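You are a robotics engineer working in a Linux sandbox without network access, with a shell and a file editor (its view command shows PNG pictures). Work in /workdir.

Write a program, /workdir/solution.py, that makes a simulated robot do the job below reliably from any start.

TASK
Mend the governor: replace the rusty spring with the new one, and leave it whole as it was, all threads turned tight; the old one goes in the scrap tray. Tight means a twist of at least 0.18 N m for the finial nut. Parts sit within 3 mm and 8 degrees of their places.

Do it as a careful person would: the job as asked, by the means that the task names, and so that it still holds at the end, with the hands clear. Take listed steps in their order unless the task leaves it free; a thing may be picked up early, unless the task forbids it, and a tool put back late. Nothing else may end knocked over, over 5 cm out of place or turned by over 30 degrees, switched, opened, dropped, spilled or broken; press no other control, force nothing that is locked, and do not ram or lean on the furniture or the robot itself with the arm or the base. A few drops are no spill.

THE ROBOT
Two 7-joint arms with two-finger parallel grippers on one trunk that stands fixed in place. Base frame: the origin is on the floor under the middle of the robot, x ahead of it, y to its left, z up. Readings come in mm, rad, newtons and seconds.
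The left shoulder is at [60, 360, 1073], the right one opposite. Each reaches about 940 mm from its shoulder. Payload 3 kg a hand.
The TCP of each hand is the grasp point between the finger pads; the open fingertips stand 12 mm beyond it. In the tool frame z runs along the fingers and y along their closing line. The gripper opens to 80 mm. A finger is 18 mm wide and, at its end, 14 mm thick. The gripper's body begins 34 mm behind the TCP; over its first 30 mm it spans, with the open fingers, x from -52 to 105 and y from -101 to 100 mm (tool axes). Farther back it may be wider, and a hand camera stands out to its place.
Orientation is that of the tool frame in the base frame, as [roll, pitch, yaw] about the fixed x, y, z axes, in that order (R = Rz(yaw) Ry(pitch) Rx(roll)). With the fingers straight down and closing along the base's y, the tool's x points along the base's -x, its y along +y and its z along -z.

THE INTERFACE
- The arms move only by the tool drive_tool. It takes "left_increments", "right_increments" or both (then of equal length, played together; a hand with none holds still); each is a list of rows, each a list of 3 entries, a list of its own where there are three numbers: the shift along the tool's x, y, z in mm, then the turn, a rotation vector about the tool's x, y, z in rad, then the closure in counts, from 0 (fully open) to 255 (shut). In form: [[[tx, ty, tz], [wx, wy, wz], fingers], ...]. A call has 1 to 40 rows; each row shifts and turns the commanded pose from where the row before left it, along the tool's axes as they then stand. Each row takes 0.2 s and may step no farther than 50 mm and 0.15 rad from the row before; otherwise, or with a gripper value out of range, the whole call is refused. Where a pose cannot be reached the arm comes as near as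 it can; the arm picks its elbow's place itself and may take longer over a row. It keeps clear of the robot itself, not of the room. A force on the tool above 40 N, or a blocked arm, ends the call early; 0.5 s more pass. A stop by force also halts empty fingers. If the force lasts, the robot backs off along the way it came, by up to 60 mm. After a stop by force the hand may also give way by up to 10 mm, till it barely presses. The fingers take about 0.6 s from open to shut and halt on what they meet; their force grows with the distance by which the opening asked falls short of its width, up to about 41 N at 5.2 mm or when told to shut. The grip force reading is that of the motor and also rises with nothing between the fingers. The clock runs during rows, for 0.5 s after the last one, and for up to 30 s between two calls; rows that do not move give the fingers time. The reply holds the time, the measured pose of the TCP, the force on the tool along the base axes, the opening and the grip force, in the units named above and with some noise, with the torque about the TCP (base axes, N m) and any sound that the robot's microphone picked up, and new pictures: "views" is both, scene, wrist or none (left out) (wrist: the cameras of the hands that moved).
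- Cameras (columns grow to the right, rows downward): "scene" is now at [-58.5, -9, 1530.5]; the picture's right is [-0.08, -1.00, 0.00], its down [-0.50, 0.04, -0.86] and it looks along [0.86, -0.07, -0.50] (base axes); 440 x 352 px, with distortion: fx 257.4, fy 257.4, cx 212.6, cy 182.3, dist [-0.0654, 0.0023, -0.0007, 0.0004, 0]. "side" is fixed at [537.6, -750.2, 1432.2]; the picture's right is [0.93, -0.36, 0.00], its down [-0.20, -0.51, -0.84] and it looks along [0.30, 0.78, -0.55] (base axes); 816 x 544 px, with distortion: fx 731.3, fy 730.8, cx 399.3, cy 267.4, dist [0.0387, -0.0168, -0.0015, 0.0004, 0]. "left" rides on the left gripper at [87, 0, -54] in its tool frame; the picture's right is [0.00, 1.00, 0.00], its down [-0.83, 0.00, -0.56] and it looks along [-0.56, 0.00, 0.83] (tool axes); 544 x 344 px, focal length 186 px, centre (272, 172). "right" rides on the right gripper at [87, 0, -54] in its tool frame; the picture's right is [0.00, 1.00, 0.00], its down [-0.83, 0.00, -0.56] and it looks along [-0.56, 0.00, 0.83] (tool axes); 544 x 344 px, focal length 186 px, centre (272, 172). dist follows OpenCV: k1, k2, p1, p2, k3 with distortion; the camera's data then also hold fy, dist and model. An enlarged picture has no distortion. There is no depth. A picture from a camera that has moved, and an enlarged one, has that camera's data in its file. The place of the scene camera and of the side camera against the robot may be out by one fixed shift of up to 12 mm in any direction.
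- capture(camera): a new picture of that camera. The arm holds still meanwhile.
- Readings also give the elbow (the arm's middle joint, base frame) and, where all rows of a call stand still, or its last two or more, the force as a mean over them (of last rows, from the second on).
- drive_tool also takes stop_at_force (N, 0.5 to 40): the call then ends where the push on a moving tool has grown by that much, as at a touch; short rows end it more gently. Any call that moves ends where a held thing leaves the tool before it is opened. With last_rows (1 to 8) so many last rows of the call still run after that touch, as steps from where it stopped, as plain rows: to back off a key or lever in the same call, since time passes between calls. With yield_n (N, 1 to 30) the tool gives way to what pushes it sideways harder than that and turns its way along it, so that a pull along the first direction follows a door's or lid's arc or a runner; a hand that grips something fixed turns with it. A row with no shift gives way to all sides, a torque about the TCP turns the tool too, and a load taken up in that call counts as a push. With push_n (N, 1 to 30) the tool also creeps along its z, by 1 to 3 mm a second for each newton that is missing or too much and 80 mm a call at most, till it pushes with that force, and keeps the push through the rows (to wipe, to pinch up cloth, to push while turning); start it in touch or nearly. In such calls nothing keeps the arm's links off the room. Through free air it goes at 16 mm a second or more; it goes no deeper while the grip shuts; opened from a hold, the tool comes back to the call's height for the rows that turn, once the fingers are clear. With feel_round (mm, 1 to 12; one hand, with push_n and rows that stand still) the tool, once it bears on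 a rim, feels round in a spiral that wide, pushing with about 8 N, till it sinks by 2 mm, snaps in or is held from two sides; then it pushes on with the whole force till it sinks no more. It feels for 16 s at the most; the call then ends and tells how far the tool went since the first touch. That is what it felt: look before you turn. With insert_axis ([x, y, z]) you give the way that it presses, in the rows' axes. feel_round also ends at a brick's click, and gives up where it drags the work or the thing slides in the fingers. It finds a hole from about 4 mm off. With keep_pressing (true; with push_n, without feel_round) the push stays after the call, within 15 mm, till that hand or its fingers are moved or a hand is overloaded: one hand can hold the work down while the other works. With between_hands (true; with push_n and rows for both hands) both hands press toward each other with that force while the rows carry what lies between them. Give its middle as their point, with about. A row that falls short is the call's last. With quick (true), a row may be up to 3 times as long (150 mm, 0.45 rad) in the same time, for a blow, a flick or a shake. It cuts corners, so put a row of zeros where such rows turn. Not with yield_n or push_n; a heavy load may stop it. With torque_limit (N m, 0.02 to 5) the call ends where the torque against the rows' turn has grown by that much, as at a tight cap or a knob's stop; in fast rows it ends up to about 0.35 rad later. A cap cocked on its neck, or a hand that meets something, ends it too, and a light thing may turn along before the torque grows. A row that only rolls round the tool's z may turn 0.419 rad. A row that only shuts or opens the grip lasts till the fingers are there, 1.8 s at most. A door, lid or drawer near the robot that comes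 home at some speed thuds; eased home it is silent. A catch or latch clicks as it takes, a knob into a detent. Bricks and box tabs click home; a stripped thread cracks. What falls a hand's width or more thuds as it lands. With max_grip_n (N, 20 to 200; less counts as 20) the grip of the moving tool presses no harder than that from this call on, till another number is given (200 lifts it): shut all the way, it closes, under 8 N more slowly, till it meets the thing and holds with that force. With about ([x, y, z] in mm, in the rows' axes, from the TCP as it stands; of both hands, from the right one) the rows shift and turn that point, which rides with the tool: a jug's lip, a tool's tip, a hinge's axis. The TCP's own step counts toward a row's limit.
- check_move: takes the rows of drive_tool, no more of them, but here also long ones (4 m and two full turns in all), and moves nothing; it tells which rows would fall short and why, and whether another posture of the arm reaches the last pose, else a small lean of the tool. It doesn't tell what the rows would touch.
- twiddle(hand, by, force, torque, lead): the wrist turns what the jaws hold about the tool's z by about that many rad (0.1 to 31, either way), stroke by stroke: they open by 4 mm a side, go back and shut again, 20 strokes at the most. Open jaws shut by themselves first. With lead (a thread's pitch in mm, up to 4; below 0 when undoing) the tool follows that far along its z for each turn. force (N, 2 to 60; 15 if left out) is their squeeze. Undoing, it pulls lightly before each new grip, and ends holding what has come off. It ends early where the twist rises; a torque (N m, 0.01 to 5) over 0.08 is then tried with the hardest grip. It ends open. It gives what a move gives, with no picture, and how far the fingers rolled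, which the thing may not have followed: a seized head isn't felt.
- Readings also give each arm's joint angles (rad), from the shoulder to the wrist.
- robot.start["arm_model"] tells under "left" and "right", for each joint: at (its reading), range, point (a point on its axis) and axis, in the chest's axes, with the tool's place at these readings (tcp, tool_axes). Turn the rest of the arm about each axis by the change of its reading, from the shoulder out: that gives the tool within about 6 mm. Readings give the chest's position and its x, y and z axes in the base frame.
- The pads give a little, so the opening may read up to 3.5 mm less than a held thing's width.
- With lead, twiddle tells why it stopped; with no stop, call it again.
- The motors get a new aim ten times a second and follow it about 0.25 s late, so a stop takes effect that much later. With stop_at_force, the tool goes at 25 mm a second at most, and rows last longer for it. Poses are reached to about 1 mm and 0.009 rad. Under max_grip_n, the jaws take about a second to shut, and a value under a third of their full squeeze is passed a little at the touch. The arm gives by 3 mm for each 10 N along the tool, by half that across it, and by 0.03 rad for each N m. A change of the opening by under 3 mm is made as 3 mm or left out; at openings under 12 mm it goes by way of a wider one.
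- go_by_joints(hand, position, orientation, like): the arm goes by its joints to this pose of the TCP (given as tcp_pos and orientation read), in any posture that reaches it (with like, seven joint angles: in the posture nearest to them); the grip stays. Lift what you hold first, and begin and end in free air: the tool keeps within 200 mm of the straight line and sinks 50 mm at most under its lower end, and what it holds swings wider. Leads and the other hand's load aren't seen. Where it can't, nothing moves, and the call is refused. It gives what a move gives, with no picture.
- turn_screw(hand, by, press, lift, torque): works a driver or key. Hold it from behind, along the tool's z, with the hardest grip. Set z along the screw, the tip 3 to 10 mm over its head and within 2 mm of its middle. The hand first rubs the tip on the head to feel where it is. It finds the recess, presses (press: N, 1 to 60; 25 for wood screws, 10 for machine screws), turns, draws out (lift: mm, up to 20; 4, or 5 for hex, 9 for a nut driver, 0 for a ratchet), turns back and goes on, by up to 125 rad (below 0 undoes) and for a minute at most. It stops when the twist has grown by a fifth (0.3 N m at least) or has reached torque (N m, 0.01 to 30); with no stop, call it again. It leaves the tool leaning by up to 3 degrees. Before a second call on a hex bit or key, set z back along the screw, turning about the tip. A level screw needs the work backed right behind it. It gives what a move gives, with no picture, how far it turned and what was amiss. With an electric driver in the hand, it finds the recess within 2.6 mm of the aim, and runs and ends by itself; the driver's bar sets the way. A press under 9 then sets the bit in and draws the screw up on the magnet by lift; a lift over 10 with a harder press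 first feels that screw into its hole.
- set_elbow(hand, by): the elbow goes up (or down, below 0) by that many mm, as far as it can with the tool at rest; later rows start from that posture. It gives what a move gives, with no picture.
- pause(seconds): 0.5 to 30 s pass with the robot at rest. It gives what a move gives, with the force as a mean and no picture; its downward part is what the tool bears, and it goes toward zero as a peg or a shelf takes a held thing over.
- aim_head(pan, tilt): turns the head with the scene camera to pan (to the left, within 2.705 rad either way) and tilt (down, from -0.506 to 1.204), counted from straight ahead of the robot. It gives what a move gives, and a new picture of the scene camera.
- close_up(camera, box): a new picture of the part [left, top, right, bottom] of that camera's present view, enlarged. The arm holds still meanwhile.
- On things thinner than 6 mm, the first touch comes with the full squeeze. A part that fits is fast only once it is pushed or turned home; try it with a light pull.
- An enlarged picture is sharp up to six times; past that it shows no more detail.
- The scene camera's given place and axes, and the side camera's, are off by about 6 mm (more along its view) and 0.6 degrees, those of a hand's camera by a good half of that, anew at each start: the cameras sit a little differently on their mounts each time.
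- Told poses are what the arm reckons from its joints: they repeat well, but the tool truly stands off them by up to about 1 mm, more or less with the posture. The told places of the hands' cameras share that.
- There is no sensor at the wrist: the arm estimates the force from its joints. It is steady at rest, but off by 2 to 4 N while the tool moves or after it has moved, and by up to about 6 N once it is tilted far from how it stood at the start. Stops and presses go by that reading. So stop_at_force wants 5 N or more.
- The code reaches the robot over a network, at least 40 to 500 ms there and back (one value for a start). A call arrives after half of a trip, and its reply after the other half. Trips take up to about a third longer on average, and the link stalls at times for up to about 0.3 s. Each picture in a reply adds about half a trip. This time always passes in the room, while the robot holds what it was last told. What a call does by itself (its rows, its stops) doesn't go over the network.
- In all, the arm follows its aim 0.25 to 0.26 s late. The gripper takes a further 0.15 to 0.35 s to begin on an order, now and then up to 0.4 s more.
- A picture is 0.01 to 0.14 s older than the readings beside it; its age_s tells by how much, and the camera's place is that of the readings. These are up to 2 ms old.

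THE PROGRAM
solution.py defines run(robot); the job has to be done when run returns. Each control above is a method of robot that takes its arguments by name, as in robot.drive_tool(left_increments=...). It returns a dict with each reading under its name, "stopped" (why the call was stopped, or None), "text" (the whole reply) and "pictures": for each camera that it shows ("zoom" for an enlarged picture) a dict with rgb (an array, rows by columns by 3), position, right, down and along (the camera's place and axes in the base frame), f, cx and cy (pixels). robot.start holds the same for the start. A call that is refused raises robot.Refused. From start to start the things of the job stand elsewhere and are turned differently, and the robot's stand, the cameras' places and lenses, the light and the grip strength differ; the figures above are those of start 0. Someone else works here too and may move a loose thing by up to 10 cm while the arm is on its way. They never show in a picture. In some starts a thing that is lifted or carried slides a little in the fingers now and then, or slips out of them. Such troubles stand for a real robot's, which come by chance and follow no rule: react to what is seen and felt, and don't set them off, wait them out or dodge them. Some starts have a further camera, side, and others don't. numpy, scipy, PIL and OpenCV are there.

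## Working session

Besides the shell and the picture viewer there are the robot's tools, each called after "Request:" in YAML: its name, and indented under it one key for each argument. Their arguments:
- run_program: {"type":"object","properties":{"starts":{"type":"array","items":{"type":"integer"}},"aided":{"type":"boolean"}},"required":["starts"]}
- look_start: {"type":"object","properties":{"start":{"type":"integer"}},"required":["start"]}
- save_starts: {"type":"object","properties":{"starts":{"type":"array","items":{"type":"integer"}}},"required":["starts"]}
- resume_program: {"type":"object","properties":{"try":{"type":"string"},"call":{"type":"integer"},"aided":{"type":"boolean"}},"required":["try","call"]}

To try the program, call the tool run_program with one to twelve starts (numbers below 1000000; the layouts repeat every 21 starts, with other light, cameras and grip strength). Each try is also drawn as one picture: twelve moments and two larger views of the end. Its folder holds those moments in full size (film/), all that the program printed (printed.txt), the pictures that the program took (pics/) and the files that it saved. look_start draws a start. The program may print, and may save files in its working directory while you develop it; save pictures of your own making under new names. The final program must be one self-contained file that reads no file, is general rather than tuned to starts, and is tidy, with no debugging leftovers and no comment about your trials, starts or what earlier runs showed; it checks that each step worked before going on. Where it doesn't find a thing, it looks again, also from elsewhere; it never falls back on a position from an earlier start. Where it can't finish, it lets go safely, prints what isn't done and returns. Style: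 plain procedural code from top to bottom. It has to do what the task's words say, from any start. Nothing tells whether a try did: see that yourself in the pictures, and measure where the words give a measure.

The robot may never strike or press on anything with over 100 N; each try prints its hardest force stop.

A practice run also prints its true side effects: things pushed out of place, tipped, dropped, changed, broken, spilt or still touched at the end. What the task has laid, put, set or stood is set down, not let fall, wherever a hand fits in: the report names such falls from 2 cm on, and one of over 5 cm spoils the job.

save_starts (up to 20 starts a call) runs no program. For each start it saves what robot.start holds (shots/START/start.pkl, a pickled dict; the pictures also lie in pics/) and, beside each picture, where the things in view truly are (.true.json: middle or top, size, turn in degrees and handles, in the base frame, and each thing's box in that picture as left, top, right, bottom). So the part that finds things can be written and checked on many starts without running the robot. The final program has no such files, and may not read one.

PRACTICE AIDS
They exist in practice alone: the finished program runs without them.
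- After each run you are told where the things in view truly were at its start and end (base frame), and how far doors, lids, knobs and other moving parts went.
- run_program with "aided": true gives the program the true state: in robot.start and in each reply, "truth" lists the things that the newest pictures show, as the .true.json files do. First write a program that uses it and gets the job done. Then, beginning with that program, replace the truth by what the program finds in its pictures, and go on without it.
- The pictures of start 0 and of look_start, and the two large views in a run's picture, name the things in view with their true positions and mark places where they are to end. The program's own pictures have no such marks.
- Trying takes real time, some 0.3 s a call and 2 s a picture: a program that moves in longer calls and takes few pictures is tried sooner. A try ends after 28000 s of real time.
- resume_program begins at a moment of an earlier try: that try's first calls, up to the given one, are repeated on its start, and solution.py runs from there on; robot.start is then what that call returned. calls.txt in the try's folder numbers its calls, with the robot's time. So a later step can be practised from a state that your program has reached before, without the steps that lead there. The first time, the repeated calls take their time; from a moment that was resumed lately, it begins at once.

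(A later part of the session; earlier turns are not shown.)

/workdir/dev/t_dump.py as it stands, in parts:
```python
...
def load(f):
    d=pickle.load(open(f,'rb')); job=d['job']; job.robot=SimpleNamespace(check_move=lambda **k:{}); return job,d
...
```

```bash
cd /workdir && cat dev/src/50_motion.py dev/src/55_look.py
```

```text
# ---------------------------------------------------------------- moving

def call(job, control, **arguments):
    reply = getattr(job.robot, control)(**arguments)
    if "t" in reply:
        job.readings = reply
    return reply


def reading(job, name):
    return np.array(job.readings[f"{job.hand}_{name}"], float)


def tool_pose(job):
    return pose_at(reading(job, "tcp_pos"), Rotation.from_euler("xyz", reading(job, "orientation")).as_rotvec())


def way(start, goal, stride, spin=0.0):
    """Poses in even steps from start to goal; the hand rolls the way round that is nearest to spin."""
    first, last = leaning(-start[:3, 2]), leaning(-goal[:3, 2])
    spin += wrapped(spin_of(goal) - spin_of(start) - spin)
    shift = goal[:3, 3] - start[:3, 3]
    count = int(max(np.linalg.norm(shift) / stride, (abs(spin) + np.linalg.norm(last - first)) / 0.13)) + 1
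    return [pose_at(start[:3, 3] + part * shift, first + part * (last - first))
            @ hand_pose((0, 0, 0), np.degrees(spin_of(start) + part * spin), 0)
            for part in np.linspace(0, 1, count + 1)]


def rows_along(job, poses):
    steps = [np.linalg.inv(before) @ after for before, after in zip(poses, poses[1:])]
    return [[step[:3, 3].tolist(), Rotation.from_matrix(step[:3, :3]).as_rotvec().tolist(), job.arm.closure]
            for step in steps]


def drive(job, rows, **options):
    """Plays the rows and returns why they were stopped, or None."""
    for first in range(0, len(rows), 40):
        reply = call(job, "drive_tool", **{f"{job.hand}_increments": rows[first:first + 40]}, **options)
        if reply["stopped"]:
            return reply["stopped"]
    return None


def move_straight(job, goal, stride=20, **options):
    return drive(job, rows_along(job, way(tool_pose(job), goal, stride)), **options)


def closure_for(opening):
    return int(round(255 * (1 - opening / 80)))


def set_opening(job, opening):
    job.arm.closure = closure_for(opening)
    drive(job, [[[0, 0, 0], [0, 0, 0], job.arm.closure]])


def within_reach(job, poses):
    """Asks the robot whether the arm would follow these poses, which begin at its present one."""
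    keep = np.unique(np.linspace(0, len(poses) - 1, 40).round().astype(int))
    reply = job.robot.check_move(**{f"{job.hand}_increments": rows_along(job, [poses[i] for i in keep])})
    return not reply.get(f"{job.hand} hand would fall short")


def way_is_free(job, legs, things):
    """Follows the legs with the arm's model and tries hand, arm and load against the things.

    The first leg, which rises, may be as tight as its start; those that go across keep more room.
    """
    joints, opening, room = reading(job, "joint angles")[None], float(reading(job, "grip_width")), [1.0]
    at_start = clearances(job, legs[0][0], joints[0], opening, things)
    for leg, needed in zip(legs, (np.minimum(at_start, 0) - 1, 6, 6, 6, -1)):
        for pose in leg[1:]:
            joints, room = postures(job.arm, pose[None], joints, 6, 0.0 if room[0] > 0.15 else 0.7)
            if room[0] < -0.3 or (clearances(job, pose, joints[0], opening, things) < needed).any():
                return False
            if job.held and gap_between(solid_of(job.held, pose @ job.in_hand), things) < np.max(needed):
                return False
    return True


def toward_shoulder(job, point):
    line = (job.arm.points[0] - point) * [1, 1, 0]
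    return line / np.linalg.norm(line)


def raised(job, pose, level):
    """The pose lifted to this level at least, and drawn in as far as the arm's length then asks."""
    lifted = shifted(pose, UP * max(level - pose[2, 3], 0))
    before, after = (carried(each, -207 * UP) - job.arm.points[0] for each in (pose, lifted))
    flat_reach = np.sqrt(max(max(790 ** 2, before @ before) - after[2] ** 2, 0))
    return shifted(lifted, max(np.linalg.norm(after[:2]) - flat_reach, 0) * toward_shoulder(job, pose[:3, 3]))


def plan_route(job, goal, onward):
    """Legs that go up, across and down to the goal, no higher than needed; None if there are none."""
    start, things, shoulder = tool_pose(job), solids(job), job.arm.points[0]
    joints, _ = natural_postures(job.arm, goal[None])
    spin = (joints[0, 6] - reading(job, "joint angles")[6]) * np.sign(job.arm.axes[6, 2])
    spin += wrapped(bearing(goal[:3, 3] - shoulder) - bearing(start[:3, 3] - shoulder))
    lowest = max(min(start[2, 3], goal[2, 3]), job.bench + 100)
    for draw, level in product((0, 100), np.arange(lowest, max(lowest, job.bench + 340) + 1, 30)):
        high = [raised(job, pose, level) for pose in (start, goal)]
        drawn = [shifted(pose, draw * toward_shoulder(job, pose[:3, 3])) for pose in high]
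        stops = [start, high[0], *drawn, high[1], goal]
        stride = 20 if job.held or level < job.bench + 280 else 35
        legs = [way(stops[i], stops[i + 1], stride, spin if i == 2 else 0.0) for i in range(5)]
        poses = [start] + [pose for leg in legs + [way(goal, onward, 20)] for pose in leg[1:]]
        if way_is_free(job, legs, things) and within_reach(job, poses):
            return [leg for leg in legs if not np.allclose(leg[0], leg[-1], atol=1e-3)]
    return None


def lift_elbow(job):
    """The elbow drifts aside as the hand rolls; this brings it back up."""
    joints, room = natural_postures(job.arm, tool_pose(job)[None])
    sunk = arm_chain(job.arm, joints)[1][0, 3] - arm_chain(job.arm, reading(job, "joint angles")[None])[1][0, 3]
    if room[0] > 0 and np.linalg.norm(sunk) > 70 and sunk[2] > 5:
        call(job, "set_elbow", hand=job.hand, by=float(sunk[2]))


def travel(job, goal, onward=None):
    """Goes through free air to the goal, if the arm could go onward from there; tells whether it arrived."""
    lift_elbow(job)
    legs = plan_route(job, goal, goal if onward is None else onward)
    if legs is None:
        return False
    for leg in legs:
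        if drive(job, rows_along(job, leg)):
            return False
    return np.linalg.norm(tool_pose(job)[:3, 3] - goal[:3, 3]) < 5


def ranked(job, poses, opening, things, lift=0.0, wishes=0.0):
    """The indices of the poses that the hand can take and rise from, the roomiest first."""
    poses = np.array(poses)
    corners = box_corners(np.concatenate([HAND_BOXES, finger_boxes(opening)])).reshape(-1, 3)
    clear = np.flatnonzero((poses[:, 2, :3] @ corners.T).min(1) + poses[:, 2, 3] > job.bench + 1)
    if not len(clear):
        return []
    poses, wishes = poses[clear], np.broadcast_to(wishes, len(poses))[clear]
    joints, room = natural_postures(job.arm, poses)
    if lift:
        room = np.minimum(room, postures(job.arm, poses + pose_at(lift * UP) - np.eye(4), joints, 15)[1])
        things = np.vstack([things - [0, 0, drop, 0] for drop in range(0, 121, 15)])
        things = things[things[:, 2] > job.bench]
    gaps = np.array([clearances(job, pose, angles, opening, things).min() if spare > 0.03 else -1.0
                     for pose, angles, spare in zip(poses, joints, room)])
    roll = np.abs(joints[:, 6] - reading(job, "joint angles")[6])
    merit = np.sqrt(np.clip(gaps, 0, 15) / 15) + np.minimum(room, 0.5) * 1.5 - 0.05 * roll + wishes
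    return [clear[i] for i in np.argsort(-merit) if gaps[i] > 0]


def take_arm(job, hand):
    job.hand, job.arm = hand, job.arms[hand]


def rest_arm(job):
    """Brings the hand up and back to a place before its own shoulder."""
    side = np.sign(job.arm.points[0, 1])
    if not travel(job, hand_pose(job.arm.points[0] + [330, 20 * side, 190], 180, 0)):
        move_straight(job, raised(job, tool_pose(job), job.bench + 340), 10, stop_at_force=10)


def change_arm(job, hand):
    if hand != job.hand:
        rest_arm(job)
        take_arm(job, hand)


def able_arms(job, ways, *arguments):
    """Changes in turn to each arm for which ways(job, ...) has something to offer, and yields there."""
    for hand in (job.main, job.helper):
        active = job.hand
        take_arm(job, hand)
        able = next(ways(job, *arguments), None)
        take_arm(job, active)
        if able:
            change_arm(job, hand)
            yield


# ---------------------------------------------------------------- looking with the hand's camera

def eye_of(start, hand):
    """The hand's camera: its told seat on the tool, and the correction to that once it is known."""
    view = view_of(start["pictures"][hand])
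    tool = pose_at(start[f"{hand}_tcp_pos"], Rotation.from_euler("xyz", start[f"{hand}_orientation"]).as_rotvec())
    return SimpleNamespace(seat=np.linalg.inv(tool) @ view.told, mount=np.eye(4), cast=view.cast, f=view.f,
                           centre=view.centre)


def camera_at(job, tool):
    eye = job.eyes[job.hand]
    return SimpleNamespace(pose=tool @ eye.seat @ eye.mount, f=eye.f, centre=eye.centre, dist=(0, 0))


def look(job, point=None, span=100):
    """A new view: all that the camera sees, or so many mm round the point, enlarged."""
    eye, tool = job.eyes[job.hand], tool_pose(job)
    if point is None:
        picture = call(job, "capture", camera=job.hand)["pictures"][job.hand]
    else:
        camera = camera_at(job, tool)
        depth = (point - camera.pose[:3, 3]) @ camera.pose[:3, 2]
        half = eye.centre * np.clip(span / 2 / depth * eye.f / eye.centre[1], 1 / 6, 0.9)
        middle = np.clip(pixels(camera, point), half, 2 * eye.centre - half)
        box = np.concatenate([middle - half, middle + half]).astype(int).tolist()
        picture = call(job, "close_up", camera=job.hand, box=box)["pictures"]["zoom"]
    view = view_of(picture, eye.cast, eye.mount)
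    view.covers = list(carried(tool, box_corners(finger_boxes(float(reading(job, "grip_width"))))))
    return view


def circle_over(job, centre, height):
    """Turns the hand over the centre so that its camera faces four ways, and yields at each."""
    toward = toward_shoulder(job, centre)
    sense = np.sign(job.arm.axes[6, 2])
    rolled = np.sign(reading(job, "joint angles")[6] - job.arm.limits[6].mean()) or 1
    for turn in rolled * sense * np.array([135, 45, -45, -135]):
        heading = np.degrees(bearing(toward)) - 45 * sense + turn
        if travel(job, hand_pose(centre + 70 * toward + height * UP, heading, 0)):
            yield


def span_of(name):
    return {"tray": 170, "head": 85}.get(name, 50)


def two_views(job, name, point, span):
    """Enlarged views of a thing at this point, from two sides that nothing hides."""
    things, views = solids(job, name), []
    heights = (170, 240) if name == "tray" else (90, 150, 230)
    poses = [hand_pose(point + back * toward_shoulder(job, point) + height * UP, heading, 0)
             for back, height, heading in product((0, 70, 150), heights, range(0, 360, 30))]

    def worth(pose):
        camera = camera_at(job, pose)
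        eye = camera.pose[:3, 3]
        line = (eye - point) / np.linalg.norm(eye - point)
        across, down = pixels(camera, point) / camera.centre - 1
        if abs(across) > 0.6 or not -0.7 < down < 0.1 or rod_gap(point + 35 * line, eye, 18, things) < 0:
            return -9.0
        apart = min([0.9] + [np.linalg.norm(line + rays(view, pixels(view, point)[None])) for view in views])
        hidden = max(-rod_gap(point + 15 * line, eye, 12, things), 0)
        return 3 * apart - np.linalg.norm(eye - point) / 150 - 2 * abs(line[2] - 0.8) - hidden / 12

    for _ in range(2):
        order = ranked(job, poses, float(reading(job, "grip_width")), solids(job), 0, [worth(pose) for pose in poses])
        if any(travel(job, poses[i]) for i in order[:5]):
            views.append(look(job, point, span))
    return views


def seen_on_spindle(job, name):
    """Looks whether a part that was lost over the spindle is on it, and notes it if so."""
    seat = seat_of(job, name)
    turns = np.arange(0, 2, 0.35) if name == "head" else [0]
    guesses = [seat @ pose_at(height * UP, turn * UP)
               for height, turn in product(np.arange(0, SPINDLE_TIP - THINGS[name].seat, 7), turns)]
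    views = two_views(job, name, middle_of(name, seat), 120)
    pose, found = best_pose(name, views, guesses, [0.5, 0.5, 4, 0.02, 0.02, 0.2])
    if found > SURE and pose[2, 3] > seat[2, 3] - 3:
        job.places[name] = pose
    return name in job.places


def find(job, name, views=()):
    """Seeks a thing, in these views first and then from other places, and notes its pose."""
    job.places.pop(name, None)
    for turn, offset in enumerate(((0, 0, 0), (-60, 90, 30), (-60, -90, 30), (0, 0, 0))):
        if job.lost_over_spindle and seen_on_spindle(job, name):
            return
        views = views or [look(job) for _ in circle_over(job, job.stand[:3, 3] + offset, 300)]
        if len(views) > 2:
            map_bench(job, views)
            for spot in likely_places(job, name, views, known_pieces(job) if turn < 3 else ())[:3]:
                pose, found = lying_pose(name, two_views(job, name, spot + 14 * UP, 45 + span_of(name)), spot)
                if found > SURE:
                    job.places[name] = pose
                    return
        views = ()
    raise RuntimeError(f"the {name} is nowhere to be seen")


def learn_eye(job, name):
    """Finds how the helping hand's camera sits from a part whose pose is known; forgets that if it is gone."""
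    pose = job.places[name]
    views = two_views(job, name, middle_of(name, pose), 110)
    _, mount, found = fit_with_camera(views, THINGS[name].colour, *shape_of(name), pose, [0.5, 0.5, 0.5, 0])
    if found > SURE:
        job.eyes[job.hand].mount = mount
    else:
        del job.places[name]
    return name in job.places


def confirm(job, name):
    """Looks from where the hand is whether the thing is at its noted pose; corrects or forgets that."""
    pose = job.places.pop(name)
    view = look(job, middle_of(name, pose), 30 + span_of(name))
    spread = [0.5, 0.5, 4, 0, 0, 0.1] if on_spindle(job, pose) else [4, 4, 0.3, 0, 0, 0.15]
    job.lost_over_spindle = on_spindle(job, pose)
    pose, found = best_pose(name, [view], [pose], spread)
    if found > SURE - 0.1:
        job.places[name] = pose
    return name in job.places


def fit_governor(job, views, stand):
    """Finds the whole governor's pose and the seat of the camera that took these views."""
    head, nut = pose_at(UP * THINGS["head"].seat, UP * np.radians(30)), pose_at(UP * THINGS["nut"].seat)
    (balls, hubs), (knobs, _) = shape_of("head"), shape_of("nut")
    pieces = [carried(head, ball) for ball in balls] + [carried(nut, knob) for knob in knobs]
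    covers = [carried(head, hub) for hub in hubs] + [drum(13.5, 72, 120), drum(17.5, 64, 72)]
    job.stand, job.eyes[job.hand].mount, found = fit_with_camera(views, "brass", pieces, covers, stand, [5, 5, 10, 0.1])
    job.bench = job.stand[2, 3]
    return found


def survey(job, foot):
    """Measures the governor near this foot and maps the bench; returns the views, or None if it isn't there."""
    job.stand, job.bench, job.tall = pose_at(foot), foot[2], balls_at(foot + 160 * UP, 70)
    pairs, close = [], []
    for _ in circle_over(job, foot, 335):
        high = look(job)
        move_straight(job, shifted(tool_pose(job), -45 * UP))
        pairs.append((high, look(job)))
        close.append(look(job, foot + 150 * UP, 110))
    if len(pairs) < 3 or fit_governor(job, close, rough_governor([high for high, _ in pairs], foot)) < SURE:
        return None
    views = job.first_views = [view for pair in pairs for view in pair]

    def make_map():
        for view in views:
            view.pose = view.told @ job.eyes[job.hand].mount
        job.stand = pulley_side(job.stand, views)
        job.tall = tall_things(pairs, job.stand)
        job.places = {name: seat_of(job, name) for name in ("rusty spring", "sleeve", "head", "nut")}
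        map_bench(job, views)

    make_map()
    for tilt, height in ((0, 250), (48, 240)):
        poses = [hand_pose(job.stand[:3, 3] + height * UP, heading, tilt) for heading in range(0, 360, 10)]
        if any(travel(job, poses[i]) for i in ranked(job, poses, 80, solids(job))[:5]):
            close.append(look(job, job.stand[:3, 3] + 150 * UP))
    fit_governor(job, close, job.stand)
    make_map()
    return views


def find_governor(job):
    """Spots the governor, chooses the arm that suits it and surveys it; looks round if it must."""
    views = [view_of(job.robot.start["pictures"][camera]) for camera in ("scene", "left", "right")]
    for pan in (0.5, -0.5, 0.0):
        foot, _ = spot_governor(views)
        job.bench = foot[2]
        job.main, job.helper = sorted(job.arms, key=lambda hand: abs(
            np.linalg.norm((foot - job.arms[hand].points[0])[:2]) - 690))
        take_arm(job, job.helper)
        change_arm(job, job.main)
        surveyed = survey(job, foot)
        if surveyed:
            return surveyed
        views.append(look(job))
        rest_arm(job)
        views.append(view_of(call(job, "aim_head", pan=pan, tilt=0.8)["pictures"]["scene"]))
    raise RuntimeError("the governor is nowhere to be seen")
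```

```bash
cd /workdir && cat dev/dbg.py dev/x_base.py dev/mk.sh dev/t_flip.py dev/t_dump.py dev/show.sh
```

```text
# ================= development logging (not part of the final program)
import time as _time, pickle as _pickle
np.set_printoptions(precision=1, suppress=True, linewidth=200)
_D = SimpleNamespace(truth={}, n=0, log=open('log.txt', 'w'), job=None, depth=0)
_TN = {'new spring': 'spring', 'rusty spring': 'rusty spring', 'sleeve': 'governor sleeve', 'head': 'three-ball governor head', 'nut': 'finial nut', 'tray': 'scrap tray'}
def _log(*a):
    t = _D.job.readings.get('t', 0) if _D.job else 0
    print(f"{t:6.1f} #{_D.calls:3d}", '  ' * _D.depth, *a, file=_D.log, flush=True)
_D.calls = 0
_call = call
def call(job, control, **kw):
    _D.job = job
    r = _call(job, control, **kw); _D.calls += 1
    if r.get('truth'):
        tr = r['truth']; tr = tr['things'] if isinstance(tr, dict) and 'things' in tr else tr
        _D.truth = {t['name']: t for t in tr}
    if r.get('stopped') or control in ('twiddle', 'set_elbow') or 'feel_round' in kw or 'heard' in r.get('text', '') or 'sound' in r.get('text', ''):
        extra = [l for l in r['text'].split('\n') if not l.startswith(('left_', 'right_', 't:', 'chest', 'head', 'left joints', 'right joints'))]
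        _log('  >', control, {k: v for k, v in kw.items() if 'increments' not in k and k != 'insert_axis'}, 'tcp', reading(job, 'tcp_pos'), 'w', reading(job, 'grip_width'), 'F', reading(job, 'contact_force'), '|', ' '.join(extra).replace('the force on the tool changed by as much as was asked', 'touch').replace('; the commanded pose is now the measured one', '')[:300], reading(job, 'elbow') if control == 'set_elbow' else '')
    return r
_within = within_reach
def within_reach(job, poses):
    real = job.robot; got = {}
    def cm(**k):
        got.update(real.check_move(**k)); return got
    job.robot = SimpleNamespace(check_move=cm)
    try: ok = _within(job, poses)
    finally: job.robot = real
    _D.calls += 1
    if not ok: _log('  check_move: short', poses[-1][:3, 3], len(poses), 'top', round(max(p[2, 3] for p in poses)), got.get('text', '').split('(', 1)[-1][:110])
    return ok
_best = best_pose
def best_pose(name, views, guesses, spread, axes=np.eye(3)):
    pose, found = _best(name, views, guesses, spread, axes)
    t = _D.truth.get(_TN[name]); m = middle_of(name, pose); ex = ''
    if t and 'centre' in t: ex = f"| err {m - np.array(t['centre'])} true tilt {t.get('tilt')} yaw {t.get('yaw')}"
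    _D.n += 1
    _log(f"  fit{_D.n} {name} found {found:.2f} mid {m} tilt {np.degrees(np.arccos(np.clip(pose[2,2],-1,1))):.1f} moved {m - middle_of(name, guesses[0])}", ex)
    ims = []
    for v in views:
        im = np.ascontiguousarray((np.clip(v.rgb, 0, 1) * 255).astype(np.uint8)[:, :, ::-1])
        pts, _ = outline(sight(v, THINGS[name].colour, *shape_of(name)), pose)
        for p in pixels(v, carried(pose, pts)): cv2.circle(im, (int(round(p[0] * 16)), int(round(p[1] * 16))), 12, (0, 255, 0), -1, cv2.LINE_AA, 4)
        cv2.putText(im, f"{_D.n} {name} {found:.2f}", (5, 25), 0, 0.8, (0, 255, 255), 2); ims.append(cv2.copyMakeBorder(im, 0, max(0, 400 - im.shape[0]), 0, 0, 0)[:400])
    if ims: cv2.imwrite(f'fit{_D.n:02d}.jpg', np.hstack(ims))
    _pickle.dump(dict(name=name, views=[SimpleNamespace(**{**vars(v), 'rgb': (np.clip(v.rgb, 0, 1.27) * 200).astype(np.uint8)}) for v in views], guesses=guesses, spread=spread, axes=axes, truth=t, pose=pose), open(f'fit{_D.n:02d}.pkl', 'wb'))
    return pose, found
def _wrap(fname, show=None):
    f = globals()[fname]
    def g(job, *a, **k):
        _D.job = job; t0 = _time.process_time()
        _log(fname, *[x for x in a if isinstance(x, (str, int))]); _D.depth += 1
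        try: r = f(job, *a, **k)
        finally: _D.depth -= 1
        if show: _log('  =', fname, show(job, r), f'cpu {_time.process_time() - t0:.1f}')
        return r
    globals()[fname] = g
def _hp(job):
    T = tool_pose(job); return f"tcp {T[:3,3]} tilt {np.degrees(np.arccos(np.clip(-T[2,2],-1,1))):.0f} head {np.degrees(spin_of(T)):.0f} q {np.array2string(reading(job,'joint angles'),precision=2)} w {reading(job,'grip_width')}"
_wrap('survey', lambda job, r: f"{job.hand} stand {job.stand[:3,3]} yaw {np.degrees(bearing(job.stand[:3,0])):.1f} mount {job.eyes[job.hand].mount[:3,3]}")
_wrap('pick', lambda job, r: f"held {job.held} " + _hp(job))
_wrap('carry', lambda job, r: (f"goal {r[:3,3]} " if r is not None else 'None ') + _hp(job))
_wrap('lower', lambda job, r: f"{r:.1f}")
_wrap('tighten', lambda job, r: r)
for _f in ('bring', 'find', 'set_down', 'put_on_spindle', 'put_in_tray', 'nudge', 'give_up'): _wrap(_f)
_travel = travel
def _dump(job, tag, **more):
    _D.m = getattr(_D, 'm', 0) + 1
    if _D.m < 12: _pickle.dump(dict(job=SimpleNamespace(**{**{k: v for k, v in vars(job).items() if k != 'robot'}, 'readings': {k: v for k, v in job.readings.items() if k != 'pictures'}}), **more), open(f'dump{_D.m:02d}_{tag}.pkl', 'wb'))
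    return _D.m
def travel(job, goal, *a):
    ok = _travel(job, goal, *a)
    if not ok: _log('  travel failed to', goal[:3, 3], 'dump', _dump(job, 'travel', goal=goal), _hp(job))
    e = reading(job, 'elbow')
    if abs(e[1]) > 490: _log('  elbow out', e)
    return ok
_bring = bring
def bring(job, *a):
    if a == ('nut', 'bench'): _dump(job, 'ready')
    try: return _bring(job, *a)
    except Exception:
        _D.m = min(getattr(_D, 'm', 0), 10); _dump(job, 'fail'); raise


def resumed(robot, run):
    job = _pickle.load(open(f'/workdir/runs/{run}/dump01_ready.pkl', 'rb'))['job']
    job.robot, job.readings, job.misses, job.tried_spots = robot, robot.start, 0, []
    job.arm.closure = closure_for(float(reading(job, 'grip_width'))); _D.job = job
    return job


def show(job, tag, name='finial nut'):
    look(job, tool_pose(job)[:3, 3], 70); t = _D.truth.get(name, {})
    print(tag, 't', job.readings['t'], 'tcp', reading(job, 'tcp_pos'), 'tilt', round(180 - tilt_of(tool_pose(job)), 1), 'w', reading(job, 'grip_width'), 'F', reading(job, 'contact_force'), 'q7', reading(job, 'joint angles')[6], '| true', t.get('centre'), t.get('tilt'), t.get('yaw'))
#!/bin/bash
cd /workdir
if [ "$1" = final ]; then cat dev/src/*.py > solution.py; else cat dev/src/*.py dev/dbg.py "$@" > solution.py; fi
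python -m py_compile solution.py && (python -m pyflakes solution.py 2>/dev/null || true)
exec(open('dev/off.py').read())
def loadfit(f):
    d=pickle.load(open(f,'rb'))
    for v in d['views']: v.rgb=(v.rgb/200).astype(np.float32)
    return d
def score(views,pose,mode):
    balls,hubs=shape_of('head')
    sights=[sight(v,'brass',hubs if mode!=2 else hubs[::2],balls+(hubs[1:2] if mode==2 else [])) for v in views]
    if mode!=0:
        for s in sights: s.layers[...,0]=0
    return fit(sights,lambda st,view: shifted(pose,st),[0.7]*3,(1.5,1))[1]
if __name__=='__main__':
  seen=set()
  for f in sorted(glob.glob('runs/0[234]*/fit*.pkl')):
    d=pickle.load(open(f,'rb'))
    if d['name']!='head' or len(d['views'])<2 or not d['truth'] or list(d['spread'])!=[2,2,2,0.15,0.15,0.1]: continue
    d=loadfit(f); pose=d['pose']; tw=pose@pose_at(40*UP,(np.pi,0,0))
    print(f[5:],'fit',round(tilt_of(pose)),'true',d['truth'].get('tilt'),' | '.join(f'{score(d["views"],pose,m):.3f} {score(d["views"],tw,m):.3f}' for m in (0,1,2)))
exec(open('dev/off.py').read())
NAMES=['fingers','fing/bench','hand','hand/clutter','hand/bench','arm','arm/bench']
def load(f):
    d=pickle.load(open(f,'rb')); job=d['job']; job.robot=SimpleNamespace(check_move=lambda **k:{}); return job,d
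def why(job,goal):
    global way_is_free
    def wf(job,legs,things):
        joints,opening,room=reading(job,"joint angles")[None],float(reading(job,"grip_width")),[1.0]
        at_start=clearances(job,legs[0][0],joints[0],opening,things)
        for k,(leg,needed) in enumerate(zip(legs,(np.minimum(at_start,0)-1,6,6,6,-1))):
            for j,pose in enumerate(leg[1:]):
                joints,room=postures(job.arm,pose[None],joints,6,0.0 if room[0]>0.15 else 0.7); c=clearances(job,pose,joints[0],opening,things)
                if room[0]<-0.3 or (c<needed).any():
                    print(f'level {legs[1][0][2,3]:.0f} leg {k} {j+1}/{len(leg)-1} room {room[0]:.2f} q {joints[0]}',[(NAMES[i],round(c[i],1)) for i in np.flatnonzero(c<needed)]); return False
        return True
    old=way_is_free; way_is_free=wf; r=plan_route(job,goal,goal); way_is_free=old; return r
if __name__=='__main__':
    job,d=load(sys.argv[1]); print(tool_pose(job)[:3,3],d['goal'][:3,3],reading(job,'joint angles')); print(natural_postures(job.arm,d['goal'][None])); why(job,d['goal'])
#!/bin/bash
# show.sh run from_pattern n : compact log
sed -e 's/the commanded pose now lies on the row.s line, as far along as the tool got//' -e "s/{'hand': '[a-z]*', /{/" -e 's/ q \[[^]]*\]//' -e 's/ cpu [0-9.]*$//' -e 's/stopped in row/row/' /workdir/runs/$1/log.txt | awk -v a="$2" -v b="$3" '{n=$0; sub(/^ *[0-9.]+ #/,"",n); n=n+0; if (n>=a && n<=b) print}' | cut -c1-${4:-220}
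```

```bash
cd /workdir && grep -n "twiddle\|tighten\|set_elbow" runs/045_start23/log.txt | cut -c1-330; echo; grep -n "twiddle\|tighten" runs/045_start32/log.txt runs/045_start41/log.txt | cut -c1-330; ls runs/046* runs/047* | head -30; cat /tmp/x*.py 2>/dev/null | tail -60
```

```text
8:  56.2 # 44      > set_elbow {'hand': 'left', 'by': 16.501324691233776} tcp [ 373.9 -138.9  843.9] w 80.0 F [0.3 0.2 1.4] |  [ 211.   201.9 1316. ]
14: 149.5 # 56        > twiddle {'hand': 'left', 'by': -12.5, 'force': 22, 'lead': -1.25} tcp [ 494.6 -150.   928.1] w 41.0 F [ 0.5 -0.2  0.2] | fingers rolled: -12.497 strokes: 6 
15: 213.0 # 58        > twiddle {'hand': 'left', 'by': -12.5, 'force': 22, 'lead': -1.25} tcp [ 494.7 -150.1  930.3] w 41.0 F [0.1 0.8 0.5] | fingers rolled: -12.497 strokes: 5 
16: 276.7 # 60        > twiddle {'hand': 'left', 'by': -12.5, 'force': 22, 'lead': -1.25} tcp [ 494.8 -150.2  933.4] w 41.0 F [ 0.6 -0.2 -1.1] | fingers rolled: -12.497 strokes: 5 
17: 296.9 # 62        > twiddle {'hand': 'left', 'by': -12.5, 'force': 22, 'lead': -1.25} tcp [ 495.2 -149.6  938.3] w 26.0 F [-0.2  0.  -1.1] | fingers rolled: -4.189 strokes: 2 stopped: it has come off its thread and is still held 
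51: 387.8 #110        > set_elbow {'hand': 'left', 'by': 130.4159214957333} tcp [433.2 -60.3 789.3] w 37.0 F [ 2.7 -0.6  0.1] | left hand out of reach, approached as far as the arm can: row 1 [  70.    66.1 1215.1]
54: 405.9 #118        > set_elbow {'hand': 'left', 'by': 168.7605842602652} tcp [ 495.8 -149.8  960.6] w 21.1 F [ 2.2 -0.6 -0.2] |  [ 123.9  158.  1322.1]
131: 646.5 #246      tighten
132: 688.8 #247          > twiddle {'hand': 'left', 'by': 12.5, 'force': 22, 'lead': 1.25, 'torque': 0.25} tcp [ 494.7 -149.5  930.3] w 41.0 F [-0.3  1.7  1.3] | fingers rolled: 12.497 strokes: 5 
133: 741.7 #249          > twiddle {'hand': 'left', 'by': 12.5, 'force': 22, 'lead': 1.25, 'torque': 0.25} tcp [ 494.9 -150.4  928.5] w 41.0 F [0.7 1.8 0.7] | fingers rolled: 12.497 strokes: 5 
134: 794.8 #251          > twiddle {'hand': 'left', 'by': 12.5, 'force': 22, 'lead': 1.25, 'torque': 0.25} tcp [ 495.  -150.3  926.5] w 41.0 F [1.  1.  0.9] | fingers rolled: 12.497 strokes: 5 
135: 859.1 #253          > twiddle {'hand': 'left', 'by': 12.5, 'force': 22, 'lead': 1.25, 'torque': 0.25} tcp [ 494.9 -150.   926.7] w 40.5 F [0.2 1.3 0.3] | fingers rolled: 7.871 strokes: 6 
136: 925.0 #255          > twiddle {'hand': 'left', 'by': 12.5, 'force': 22, 'lead': 1.25, 'torque': 0.25} tcp [ 493.3 -149.9  927.2] w 41.2 F [0.7 0.9 0.4] | fingers rolled: 12.497 strokes: 6 
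137: 986.7 #257          > twiddle {'hand': 'left', 'by': 12.5, 'force': 22, 'lead': 1.25, 'torque': 0.25} tcp [ 496.2 -147.4  927.5] w 41.0 F [1.1 2.4 0.1] | fingers rolled: 4.416 strokes: 8 
138: 989.9 #260        = tighten False cpu 0.2
141: 997.8 #265        > set_elbow {'hand': 'left', 'by': 227.84635108444854} tcp [ 495.1 -150.1  971.3] w 41.6 F [ 1.   2.2 -0.2] | left hand out of reach, approached as far as the arm can: row 1 [ 382.1  304.9 1087.8]
142:1071.4 #273        > twiddle {'hand': 'left', 'by': -12.5, 'force': 22, 'lead': -1.25} tcp [ 494.9 -149.8  927.7] w 41.0 F [-0.6  1.6  1.1] | fingers rolled: -12.497 strokes: 6 
143:1135.2 #275        > twiddle {'hand': 'left', 'by': -12.5, 'force': 22, 'lead': -1.25} tcp [ 494.5 -149.7  930.2] w 41.0 F [0.2 2.1 1.1] | fingers rolled: -12.497 strokes: 5 
144:1198.4 #277        > twiddle {'hand': 'left', 'by': -12.5, 'force': 22, 'lead': -1.25} tcp [ 495.5 -150.4  932.2] w 41.0 F [-0.1  2.6  0.6] | fingers rolled: -12.497 strokes: 5 
145:1219.4 #279        > twiddle {'hand': 'left', 'by': -12.5, 'force': 22, 'lead': -1.25} tcp [ 495.4 -150.   937.6] w 26.0 F [ 0.   3.4 -0.8] | fingers rolled: -4.712 strokes: 3 stopped: it has come off its thread and is still held 
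154:1227.8 #286      tighten
155:1270.3 #287          > twiddle {'hand': 'left', 'by': 12.5, 'force': 22, 'lead': 1.25, 'torque': 0.25} tcp [ 494.5 -150.2  929.7] w 41.0 F [-0.1  2.2  0.6] | fingers rolled: 12.497 strokes: 5 
156:1324.0 #289          > twiddle {'hand': 'left', 'by': 12.5, 'force': 22, 'lead': 1.25, 'torque': 0.25} tcp [ 494.7 -150.1  928.8] w 41.0 F [-1.   2.  -0.1] | fingers rolled: 12.497 strokes: 6 
157:1387.8 #291          > twiddle {'hand': 'left', 'by': 12.5, 'force': 22, 'lead': 1.25, 'torque': 0.25} tcp [ 495.4 -150.2  927. ] w 41.2 F [-0.1  3.3  0.6] | fingers rolled: 12.497 strokes: 7 
158:1449.4 #293          > twiddle {'hand': 'left', 'by': 12.5, 'force': 22, 'lead': 1.25, 'torque': 0.25} tcp [ 495.2 -149.5  926.5] w 41.0 F [-0.1  1.8  0. ] | fingers rolled: 8.186 strokes: 7 stopped: the twist at the wrist rose to the torque asked for 
160:1453.0 #296        = tighten True cpu 0.2

runs/045_start32/log.txt:14: 126.9 # 52        > twiddle {'hand': 'left', 'by': -12.5, 'force': 22, 'lead': -1.25} tcp [ 444.8 -199.9  927.3] w 41.0 F [ 0.8 -0.3 -1.1] | fingers rolled: -12.497 strokes: 6 
runs/045_start32/log.txt:15: 190.9 # 54        > twiddle {'hand': 'left', 'by': -12.5, 'force': 22, 'lead': -1.25} tcp [ 444.8 -199.8  930.8] w 41.0 F [ 0.1 -0.3 -1.9] | fingers rolled: -12.497 strokes: 5 
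runs/045_start32/log.txt:16: 253.7 # 56        > twiddle {'hand': 'left', 'by': -12.5, 'force': 22, 'lead': -1.25} tcp [ 445.3 -200.   933.6] w 41.0 F [-0.5 -1.2  0. ] | fingers rolled: -12.497 strokes: 5 
runs/045_start32/log.txt:17: 273.1 # 58        > twiddle {'hand': 'left', 'by': -12.5, 'force': 22, 'lead': -1.25} tcp [ 445.1 -200.   937.5] w 26.1 F [ 0.4 -1.7 -2.5] | fingers rolled: -4.014 strokes: 2 stopped: it has come off its thread and is still held 
runs/045_start32/log.txt:123: 569.6 #249      tighten
runs/045_start32/log.txt:124: 612.9 #250          > twiddle {'hand': 'left', 'by': 12.5, 'force': 22, 'lead': 1.25, 'torque': 0.25} tcp [ 445.  -199.8  930.7] w 40.2 F [-0.9  0.  -0.5] | fingers rolled: 12.497 strokes: 5 
runs/045_start32/log.txt:125: 666.7 #252          > twiddle {'hand': 'left', 'by': 12.5, 'force': 22, 'lead': 1.25, 'torque': 0.25} tcp [ 445.1 -200.1  928.5] w 41.0 F [ 0.2 -0.6 -0.8] | fingers rolled: 12.497 strokes: 5 
runs/045_start32/log.txt:126: 719.1 #254          > twiddle {'hand': 'left', 'by': 12.5, 'force': 22, 'lead': 1.25, 'torque': 0.25} tcp [ 445.1 -199.8  925.7] w 41.0 F [ 0.5 -0.7 -0.1] | fingers rolled: 12.497 strokes: 5 
runs/045_start32/log.txt:127: 733.3 #256          > twiddle {'hand': 'left', 'by': 12.5, 'force': 22, 'lead': 1.25, 'torque': 0.25} tcp [ 444.7 -198.9  925. ] w 41.3 F [ 0.4 -2.  -1.3] | fingers rolled: 0.017 strokes: 2 stopped: the twist at the wrist rose to the torque asked for 
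runs/045_start32/log.txt:129: 736.2 #259        = tighten True cpu 0.1
runs/045_start41/log.txt:14: 134.7 # 53        > twiddle {'hand': 'left', 'by': -12.5, 'force': 22, 'lead': -1.25} tcp [750.2 194.8 927.4] w 41.0 F [-1.2 -0.7 -0.2] | fingers rolled: -12.497 strokes: 7 
runs/045_start41/log.txt:15: 201.3 # 55        > twiddle {'hand': 'left', 'by': -12.5, 'force': 22, 'lead': -1.25} tcp [750.2 195.  930.3] w 41.0 F [-0.4 -0.5  0.1] | fingers rolled: -12.497 strokes: 6 
runs/045_start41/log.txt:16: 268.0 # 57        > twiddle {'hand': 'left', 'by': -12.5, 'force': 22, 'lead': -1.25} tcp [750.4 194.6 933.5] w 41.0 F [-0.1 -0.9 -0.4] | fingers rolled: -12.497 strokes: 6 
runs/045_start41/log.txt:17: 278.0 # 59        > twiddle {'hand': 'left', 'by': -12.5, 'force': 22, 'lead': -1.25} tcp [749.8 195.4 937.7] w 25.9 F [-0.1 -0.8 -0.9] | fingers rolled: -2.618 strokes: 2 stopped: it has come off its thread and is still held 
runs/045_start41/log.txt:126: 546.1 #225      tighten
runs/045_start41/log.txt:127: 588.8 #226          > twiddle {'hand': 'left', 'by': 12.5, 'force': 22, 'lead': 1.25, 'torque': 0.25} tcp [750.4 194.9 931.7] w 41.0 F [-0.4 -1.1 -0.5] | fingers rolled: 12.497 strokes: 5 
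runs/045_start41/log.txt:128: 642.4 #228          > twiddle {'hand': 'left', 'by': 12.5, 'force': 22, 'lead': 1.25, 'torque': 0.25} tcp [750.1 194.8 927.2] w 41.2 F [ 1.2 -0.8  0.6] | fingers rolled: 12.497 strokes: 5 
runs/045_start41/log.txt:129: 695.4 #230          > twiddle {'hand': 'left', 'by': 12.5, 'force': 22, 'lead': 1.25, 'torque': 0.25} tcp [750.  194.7 925.7] w 41.0 F [ 0.1 -0.2  0. ] | fingers rolled: 12.497 strokes: 5 
runs/045_start41/log.txt:130: 765.1 #232          > twiddle {'hand': 'left', 'by': 12.5, 'force': 22, 'lead': 1.25, 'torque': 0.25} tcp [750.3 194.5 924.8] w 41.0 F [ 0.4 -1.  -0.2] | fingers rolled: 10.716 strokes: 8 stopped: the twist at the wrist rose to the torque asked for 
runs/045_start41/log.txt:132: 768.2 #235        = tighten True cpu 0.1
runs/046_start42:
calls.txt
film
film.png
log.txt
pics
printed.txt
solution.py

runs/047_start42:
calls.txt
film
film.png
log.txt
pics
printed.txt
solution.py


def resumed(robot, run):
    job = _pickle.load(open(f'/workdir/runs/{run}/dump01_ready.pkl', 'rb'))['job']
    job.robot, job.readings, job.misses, job.tried_spots = robot, robot.start, 0, []
    job.arm.closure = closure_for(float(reading(job, 'grip_width'))); _D.job = job
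    return job


def show(job, tag, name='finial nut'):
    look(job, tool_pose(job)[:3, 3], 70); t = _D.truth.get(name, {})
    print(tag, 't', job.readings['t'], 'tcp', reading(job, 'tcp_pos'), 'tilt', round(180 - tilt_of(tool_pose(job)), 1), 'w', reading(job, 'grip_width'), 'F', reading(job, 'contact_force'), 'q7', reading(job, 'joint angles')[6], '| true', t.get('centre'), t.get('tilt'), t.get('yaw'))


def run(robot):
    job = resumed(robot, '045_start42'); job.arm.closure = 255
    print(job.arm.limits[6])
    def txt(): return [l for l in job.readings['text'].split('\n') if not l.startswith(('left_', 'right_', 't:', 'chest', 'head'))]
    def pull(tag):
        z = tool_pose(job)
        s = drive(job, [[[0, 0, -1], [0, 0, 0], 255]] * 3); show(job, f'  pull {tag} {s}')
        move_straight(job, z, 1); show(job, '  back')
    show(job, 'start')
    call(job, 'pause', seconds=1); show(job, 'paused')
    pull('a')
    drive(job, [[[0, 0, 0], [0, 0, 0], 255]] * 4, push_n=6); print(txt()); show(job, 'pushed')
    pull('b')
    for k in range(3):
        drive(job, [[[0, 0, 0], [0, 0, 0.15], 255]] * 6, push_n=6); print(txt()); show(job, f'turned {k}')
        pull(k)
    set_opening(job, 40); show(job, 'open')


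def run(robot):
    job = _pickle.load(open('/workdir/runs/032_start0/dump01_ready.pkl', 'rb'))['job']
    later = _pickle.load(open('/workdir/runs/032_start0/dump02_fail.pkl', 'rb'))['job']
    spring = job.places['new spring']
    job.places = {**later.places, 'new spring': spring}
    job.robot, job.readings, job.misses = robot, robot.start, 0
    job.arm.closure = closure_for(float(reading(job, 'grip_width')))
    try:
        bring(job, 'new spring', 'spindle')
    except RuntimeError as e:
        print(e)
```

```bash
cd /workdir && cat dev/off.py | head -40; ls shots | head -80; python - <<'E'
import json,glob,numpy as np,pickle
for s in range(21):
    fs=glob.glob(f'shots/{s}/pics/*.true.json')+glob.glob(f'shots/{s}/*.true.json')
    T={}
    for f in fs:
        d=json.load(open(f)); d=d['things'] if isinstance(d,dict) and 'things' in d else d
        for t in d: T[t['name']]=t
    if s==0: print(T.keys()); print({k:v for k,v in T.items() if 'leaf' in k})
    g=[t for k,t in T.items() if 'finial' in k]
    l=[t for k,t in T.items() if 'leaf' in k]
    if g and l: print(s, np.round(np.array(l[0].get('centre',l[0].get('top')))-g[0]['centre']), l[0].get('size'), l[0].get('yaw'))
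d=pickle.load(open('shots/0/start.pkl','rb'))
for h in ('left','right'): print(h,d['arm_model'][h]['range'],d['arm_model'][h]['axis'][6])
E
```

```text
import sys,pickle,time,glob; sys.path.insert(0,'dev')
for f in sorted(glob.glob('dev/src/[1-8]*.py')): exec(compile(open(f).read(),f,'exec'))
from col import truth
np.set_printoptions(precision=2,suppress=True,linewidth=200)
def alltruth(s):
    th={}
    import json
    for k in (s%21,s%21+21):
        for f in glob.glob(f'shots/{k}/pics/*.true.json'):
            for t in json.load(open(f))['things']:
                if 'centre' in t or t['name'] not in th: th[t['name']]=t
    return th
def truejob(s,hand):
    d=pickle.load(open(f'shots/{s}/start.pkl','rb')); T=alltruth(s)
    job=SimpleNamespace(arm=arm_model(d,hand),bench=740.0,hand=hand)
    n=T['finial nut']; yaw=np.radians(n['yaw'])
    job.stand=pose_at([*n['centre'][:2],740],UP*yaw)
    t=T['scrap tray']; job.tray=pose_at([*(t.get('centre') or t['top'])[:2],740],UP*np.radians(t['yaw']))
    L=T.get('leaflet'); job.tall=np.zeros((0,4))
    if L:
        P=pose_at([*L['centre'][:2],740],UP*np.radians(L['yaw']))
        g=lattice(np.arange(-210,211,20),np.linspace(0,1,15),[0]).reshape(-1,3); g=np.column_stack([g[:,0],-96+135*g[:,1],265*g[:,1]])
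        job.tall=balls_at(carried(P,g),10)
    job.clutter=np.zeros((0,4))
    B=T.get('peg board')
    if B: job.clutter=balls_at(carried(pose_at([*B['centre'][:2],740],UP*np.radians(B['yaw'])),lattice(np.arange(-21,22,7),np.arange(-105,106,7),[16])),5)
    sp=T['spring']; c=np.array(sp['centre'])
    if sp['tilt']<45: P=pose_at(c-14*UP)
    else:
        a=np.radians(sp['yaw']+90); ax=np.array([np.cos(a),np.sin(a),0]); P=pose_at(c-14*ax,leaning(ax))
    job.places={'new spring':P}
    return job,d,T
0
1
10
11
12
13
14
15
16
17
18
19
2
20
21
22
23
24
25
26
27
28
29
3
30
31
32
33
34
35
36
37
38
39
4
40
5
6
7
8
9
dict_keys(['spring', 'governor sleeve', 'three-ball governor head', 'finial nut', 'rusty spring', 'scrap tray', 'pressure gauge', 'brown card box right front ear', 'brown card box inner wall'])
{}
1 [  -7. -332.  -52.] [420.0, 193.0, 265.0] -178.0
2 [   7. -273.  -52.] [420.0, 193.0, 265.0] -177.0
3 [   6. -326.  -52.] [420.0, 193.0, 265.0] -177.0
5 [  11. -254.  -52.] [420.0, 193.0, 265.0] -178.0
6 [   1. -218.  -52.] [420.0, 193.0, 265.0] -179.0
7 [   5. -314.  -52.] [420.0, 193.0, 265.0] -176.0
10 [   1. -239.  -52.] [420.0, 193.0, 265.0] -178.0
11 [   1. -292.  -52.] [420.0, 193.0, 265.0] -178.0
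13 [   0. -293.  -52.] [420.0, 193.0, 265.0] -174.0
15 [   3. -286.  -52.] [420.0, 193.0, 265.0] -178.0
17 [  11. -255.  -52.] [420.0, 193.0, 265.0] 178.0
left [[-2.86234, 2.86234], [-1.72788, 1.72788], [-2.86234, 2.86234], [0.10472, 3.03687], [-2.86234, 2.86234], [-0.57596, 3.12414], [-3.64774, 2.07694]] [-0.0005, -0.0002, 1.0]
right [[-2.86234, 2.86234], [-1.72788, 1.72788], [-2.86234, 2.86234], [0.10472, 3.03687], [-2.86234, 2.86234], [-0.57596, 3.12414], [-3.64774, 2.07694]] [0.0, -0.0002, -1.0]
```

```bash
cd /workdir && cat runs/046_start42/printed.txt | cut -c1-250; echo; cat runs/047_start42/printed.txt | cut -c1-250; grep -n "def run" -A22 runs/047_start42/solution.py | tail -24
```

```text
start t 613.4 tcp [ 800.  -154.4  932.4] tilt 0.4 w 26.0 F [-2.7  1.8 -3.9] q7 -0.576 | true [800.0, -155.0, 932.0] 0 -2.0
['heard: thud', 'fingers rolled: 1.204', 'strokes: 2']
tw0 t 620.3 tcp [ 802.5 -155.9  935.9] tilt 0.3 w 41.2 F [-1.7 -1.3  1.6] q7 0.553 | true [865.0, -204.0, 753.0] 0 -149.0
['fingers rolled: 0.0', 'strokes: 0', 'stopped: the jaws are shut, and hold nothing']
tw1 t 623.7 tcp [ 802.5 -155.9  935.9] tilt 0.3 w 0.0 F [-1.9 -1.1  1.7] q7 0.553 | true [865.0, -204.0, 753.0] 0 -149.0
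['fingers rolled: 0.0', 'strokes: 0', 'stopped: the jaws are shut, and hold nothing']
tw2 t 625.8 tcp [ 802.5 -155.9  935.9] tilt 0.3 w 0.0 F [-1.8 -1.2  1.9] q7 0.553 | true [865.0, -204.0, 753.0] 0 -149.0
['fingers rolled: 0.0', 'strokes: 0', 'stopped: the jaws are shut, and hold nothing']
tw3 t 628.0 tcp [ 802.5 -155.9  935.9] tilt 0.3 w 0.0 F [-1.9 -1.4  1.7] q7 0.553 | true [865.0, -204.0, 753.0] 0 -149.0

[-3.6  2.1]
start t 613.4 tcp [ 800.  -154.4  932.4] tilt 0.4 w 26.0 F [-2.7  1.8 -3.9] q7 -0.576 | true [800.0, -155.0, 932.0] 0 -2.0
paused t 615.0 tcp [ 800.9 -155.1  934.7] tilt 0.4 w 26.0 F [-1.4  1.4 -0.9] q7 -0.576 | true [801.0, -156.0, 935.0] 0 -2.0
  pull a None t 616.3 tcp [ 800.8 -155.2  938.1] tilt 0.4 w 26.0 F [-2.1 -0.4 -1.8] q7 -0.578 | true [801.0, -156.0, 938.0] 0 -2.0
  back t 617.7 tcp [ 800.7 -154.9  934.7] tilt 0.4 w 26.0 F [-1.2 -1.3  0. ] q7 -0.576 | true [800.0, -156.0, 935.0] 0 -2.0
["right joints allow a turn about the tool's z of: [2.793, -3.316]"]
pushed t 619.2 tcp [ 800.  -154.4  932.4] tilt 0.4 w 26.0 F [-4.6  0.2  4.7] q7 -0.578 | true [800.0, -155.0, 932.0] 0 -2.0
  pull b None t 620.5 tcp [ 800.  -154.4  932.4] tilt 0.4 w 26.0 F [-3.9  0.5  1.9] q7 -0.578 | true [800.0, -155.0, 932.0] 0 -2.0
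  back t 621.4 tcp [ 800.  -154.4  932.4] tilt 0.5 w 26.0 F [-3.9  0.5  1.7] q7 -0.578 | true [800.0, -155.0, 932.0] 0 -2.0
["right joints allow a turn about the tool's z of: [1.92, -4.189]"]
turned 0 t 623.3 tcp [ 800.1 -154.4  932.2] tilt 0.6 w 26.0 F [-7.7 -0.5  6.8] q7 0.271 | true [800.0, -155.0, 932.0] 0 -54.0
  pull 0 None t 624.5 tcp [ 800.1 -154.4  932.2] tilt 0.6 w 26.0 F [-5.6  0.7  1.9] q7 0.269 | true [800.0, -155.0, 932.0] 0 -54.0
  back t 625.4 tcp [ 800.1 -154.4  932.2] tilt 0.6 w 26.0 F [-5.4  0.8  2.1] q7 0.267 | true [800.0, -155.0, 932.0] 0 -54.0
["right joints allow a turn about the tool's z of: [1.047, -5.061]"]
turned 1 t 627.2 tcp [ 800.  -154.5  932. ] tilt 0.3 w 26.0 F [-5.9  1.4  6.1] q7 1.124 | true [800.0, -155.0, 932.0] 0 -106.0
  pull 1 None t 628.5 tcp [ 800.  -154.5  932. ] tilt 0.3 w 26.0 F [-4.8  1.7  1.7] q7 1.124 | true [800.0, -155.0, 932.0] 0 -106.0
  back t 629.4 tcp [ 800.  -154.5  932. ] tilt 0.3 w 26.0 F [-4.   2.1  1.3] q7 1.122 | true [800.0, -155.0, 932.0] 0 -106.0
["right joints allow a turn about the tool's z of: [0.175, -5.934]"]
turned 2 t 631.2 tcp [ 799.9 -154.5  931.7] tilt 0.2 w 26.0 F [-4.5  1.8  4.2] q7 1.981 | true [800.0, -155.0, 932.0] 0 -158.0
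  pull 2 None t 632.5 tcp [ 799.9 -154.4  931.7] tilt 0.2 w 26.0 F [-2.6  2.1 -0.7] q7 1.981 | true [800.0, -155.0, 932.0] 0 -158.0
  back t 633.3 tcp [ 799.9 -154.4  931.7] tilt 0.2 w 26.0 F [-2.5  2.  -0.9] q7 1.979 | true [800.0, -155.0, 932.0] 0 -158.0
open t 634.6 tcp [ 800.9 -155.9  932.6] tilt 0.2 w 40.0 F [-0.5 -1.4 -0.1] q7 1.979 | true [800.0, -155.0, 932.0] 0 -158.0
1491-    except (RuntimeError, robot.Refused) as trouble:
1492-        print(f"Stopped: {trouble}. Not done:", ", ".join(f"{name} to the {target}" for name, target in steps))
1493-        give_up(job)
1494-    rest_arm(job)
1495-
1496-
--
1593:def run(robot):
1594-    job = resumed(robot, '045_start42'); job.arm.closure = 255
1595-    print(job.arm.limits[6])
1596-    def txt(): return [l for l in job.readings['text'].split('\n') if not l.startswith(('left_', 'right_', 't:', 'chest', 'head'))]
1597-    def pull(tag):
1598-        z = tool_pose(job)
1599-        s = drive(job, [[[0, 0, -1], [0, 0, 0], 255]] * 3); show(job, f'  pull {tag} {s}')
1600-        move_straight(job, z, 1); show(job, '  back')
1601-    show(job, 'start')
1602-    call(job, 'pause', seconds=1); show(job, 'paused')
1603-    pull('a')
1604-    drive(job, [[[0, 0, 0], [0, 0, 0], 255]] * 4, push_n=6); print(txt()); show(job, 'pushed')
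1605-    pull('b')
1606-    for k in range(3):
1607-        drive(job, [[[0, 0, 0], [0, 0, 0.15], 255]] * 6, push_n=6); print(txt()); show(job, f'turned {k}')
1608-        pull(k)
1609-    set_opening(job, 40); show(job, 'open')
```

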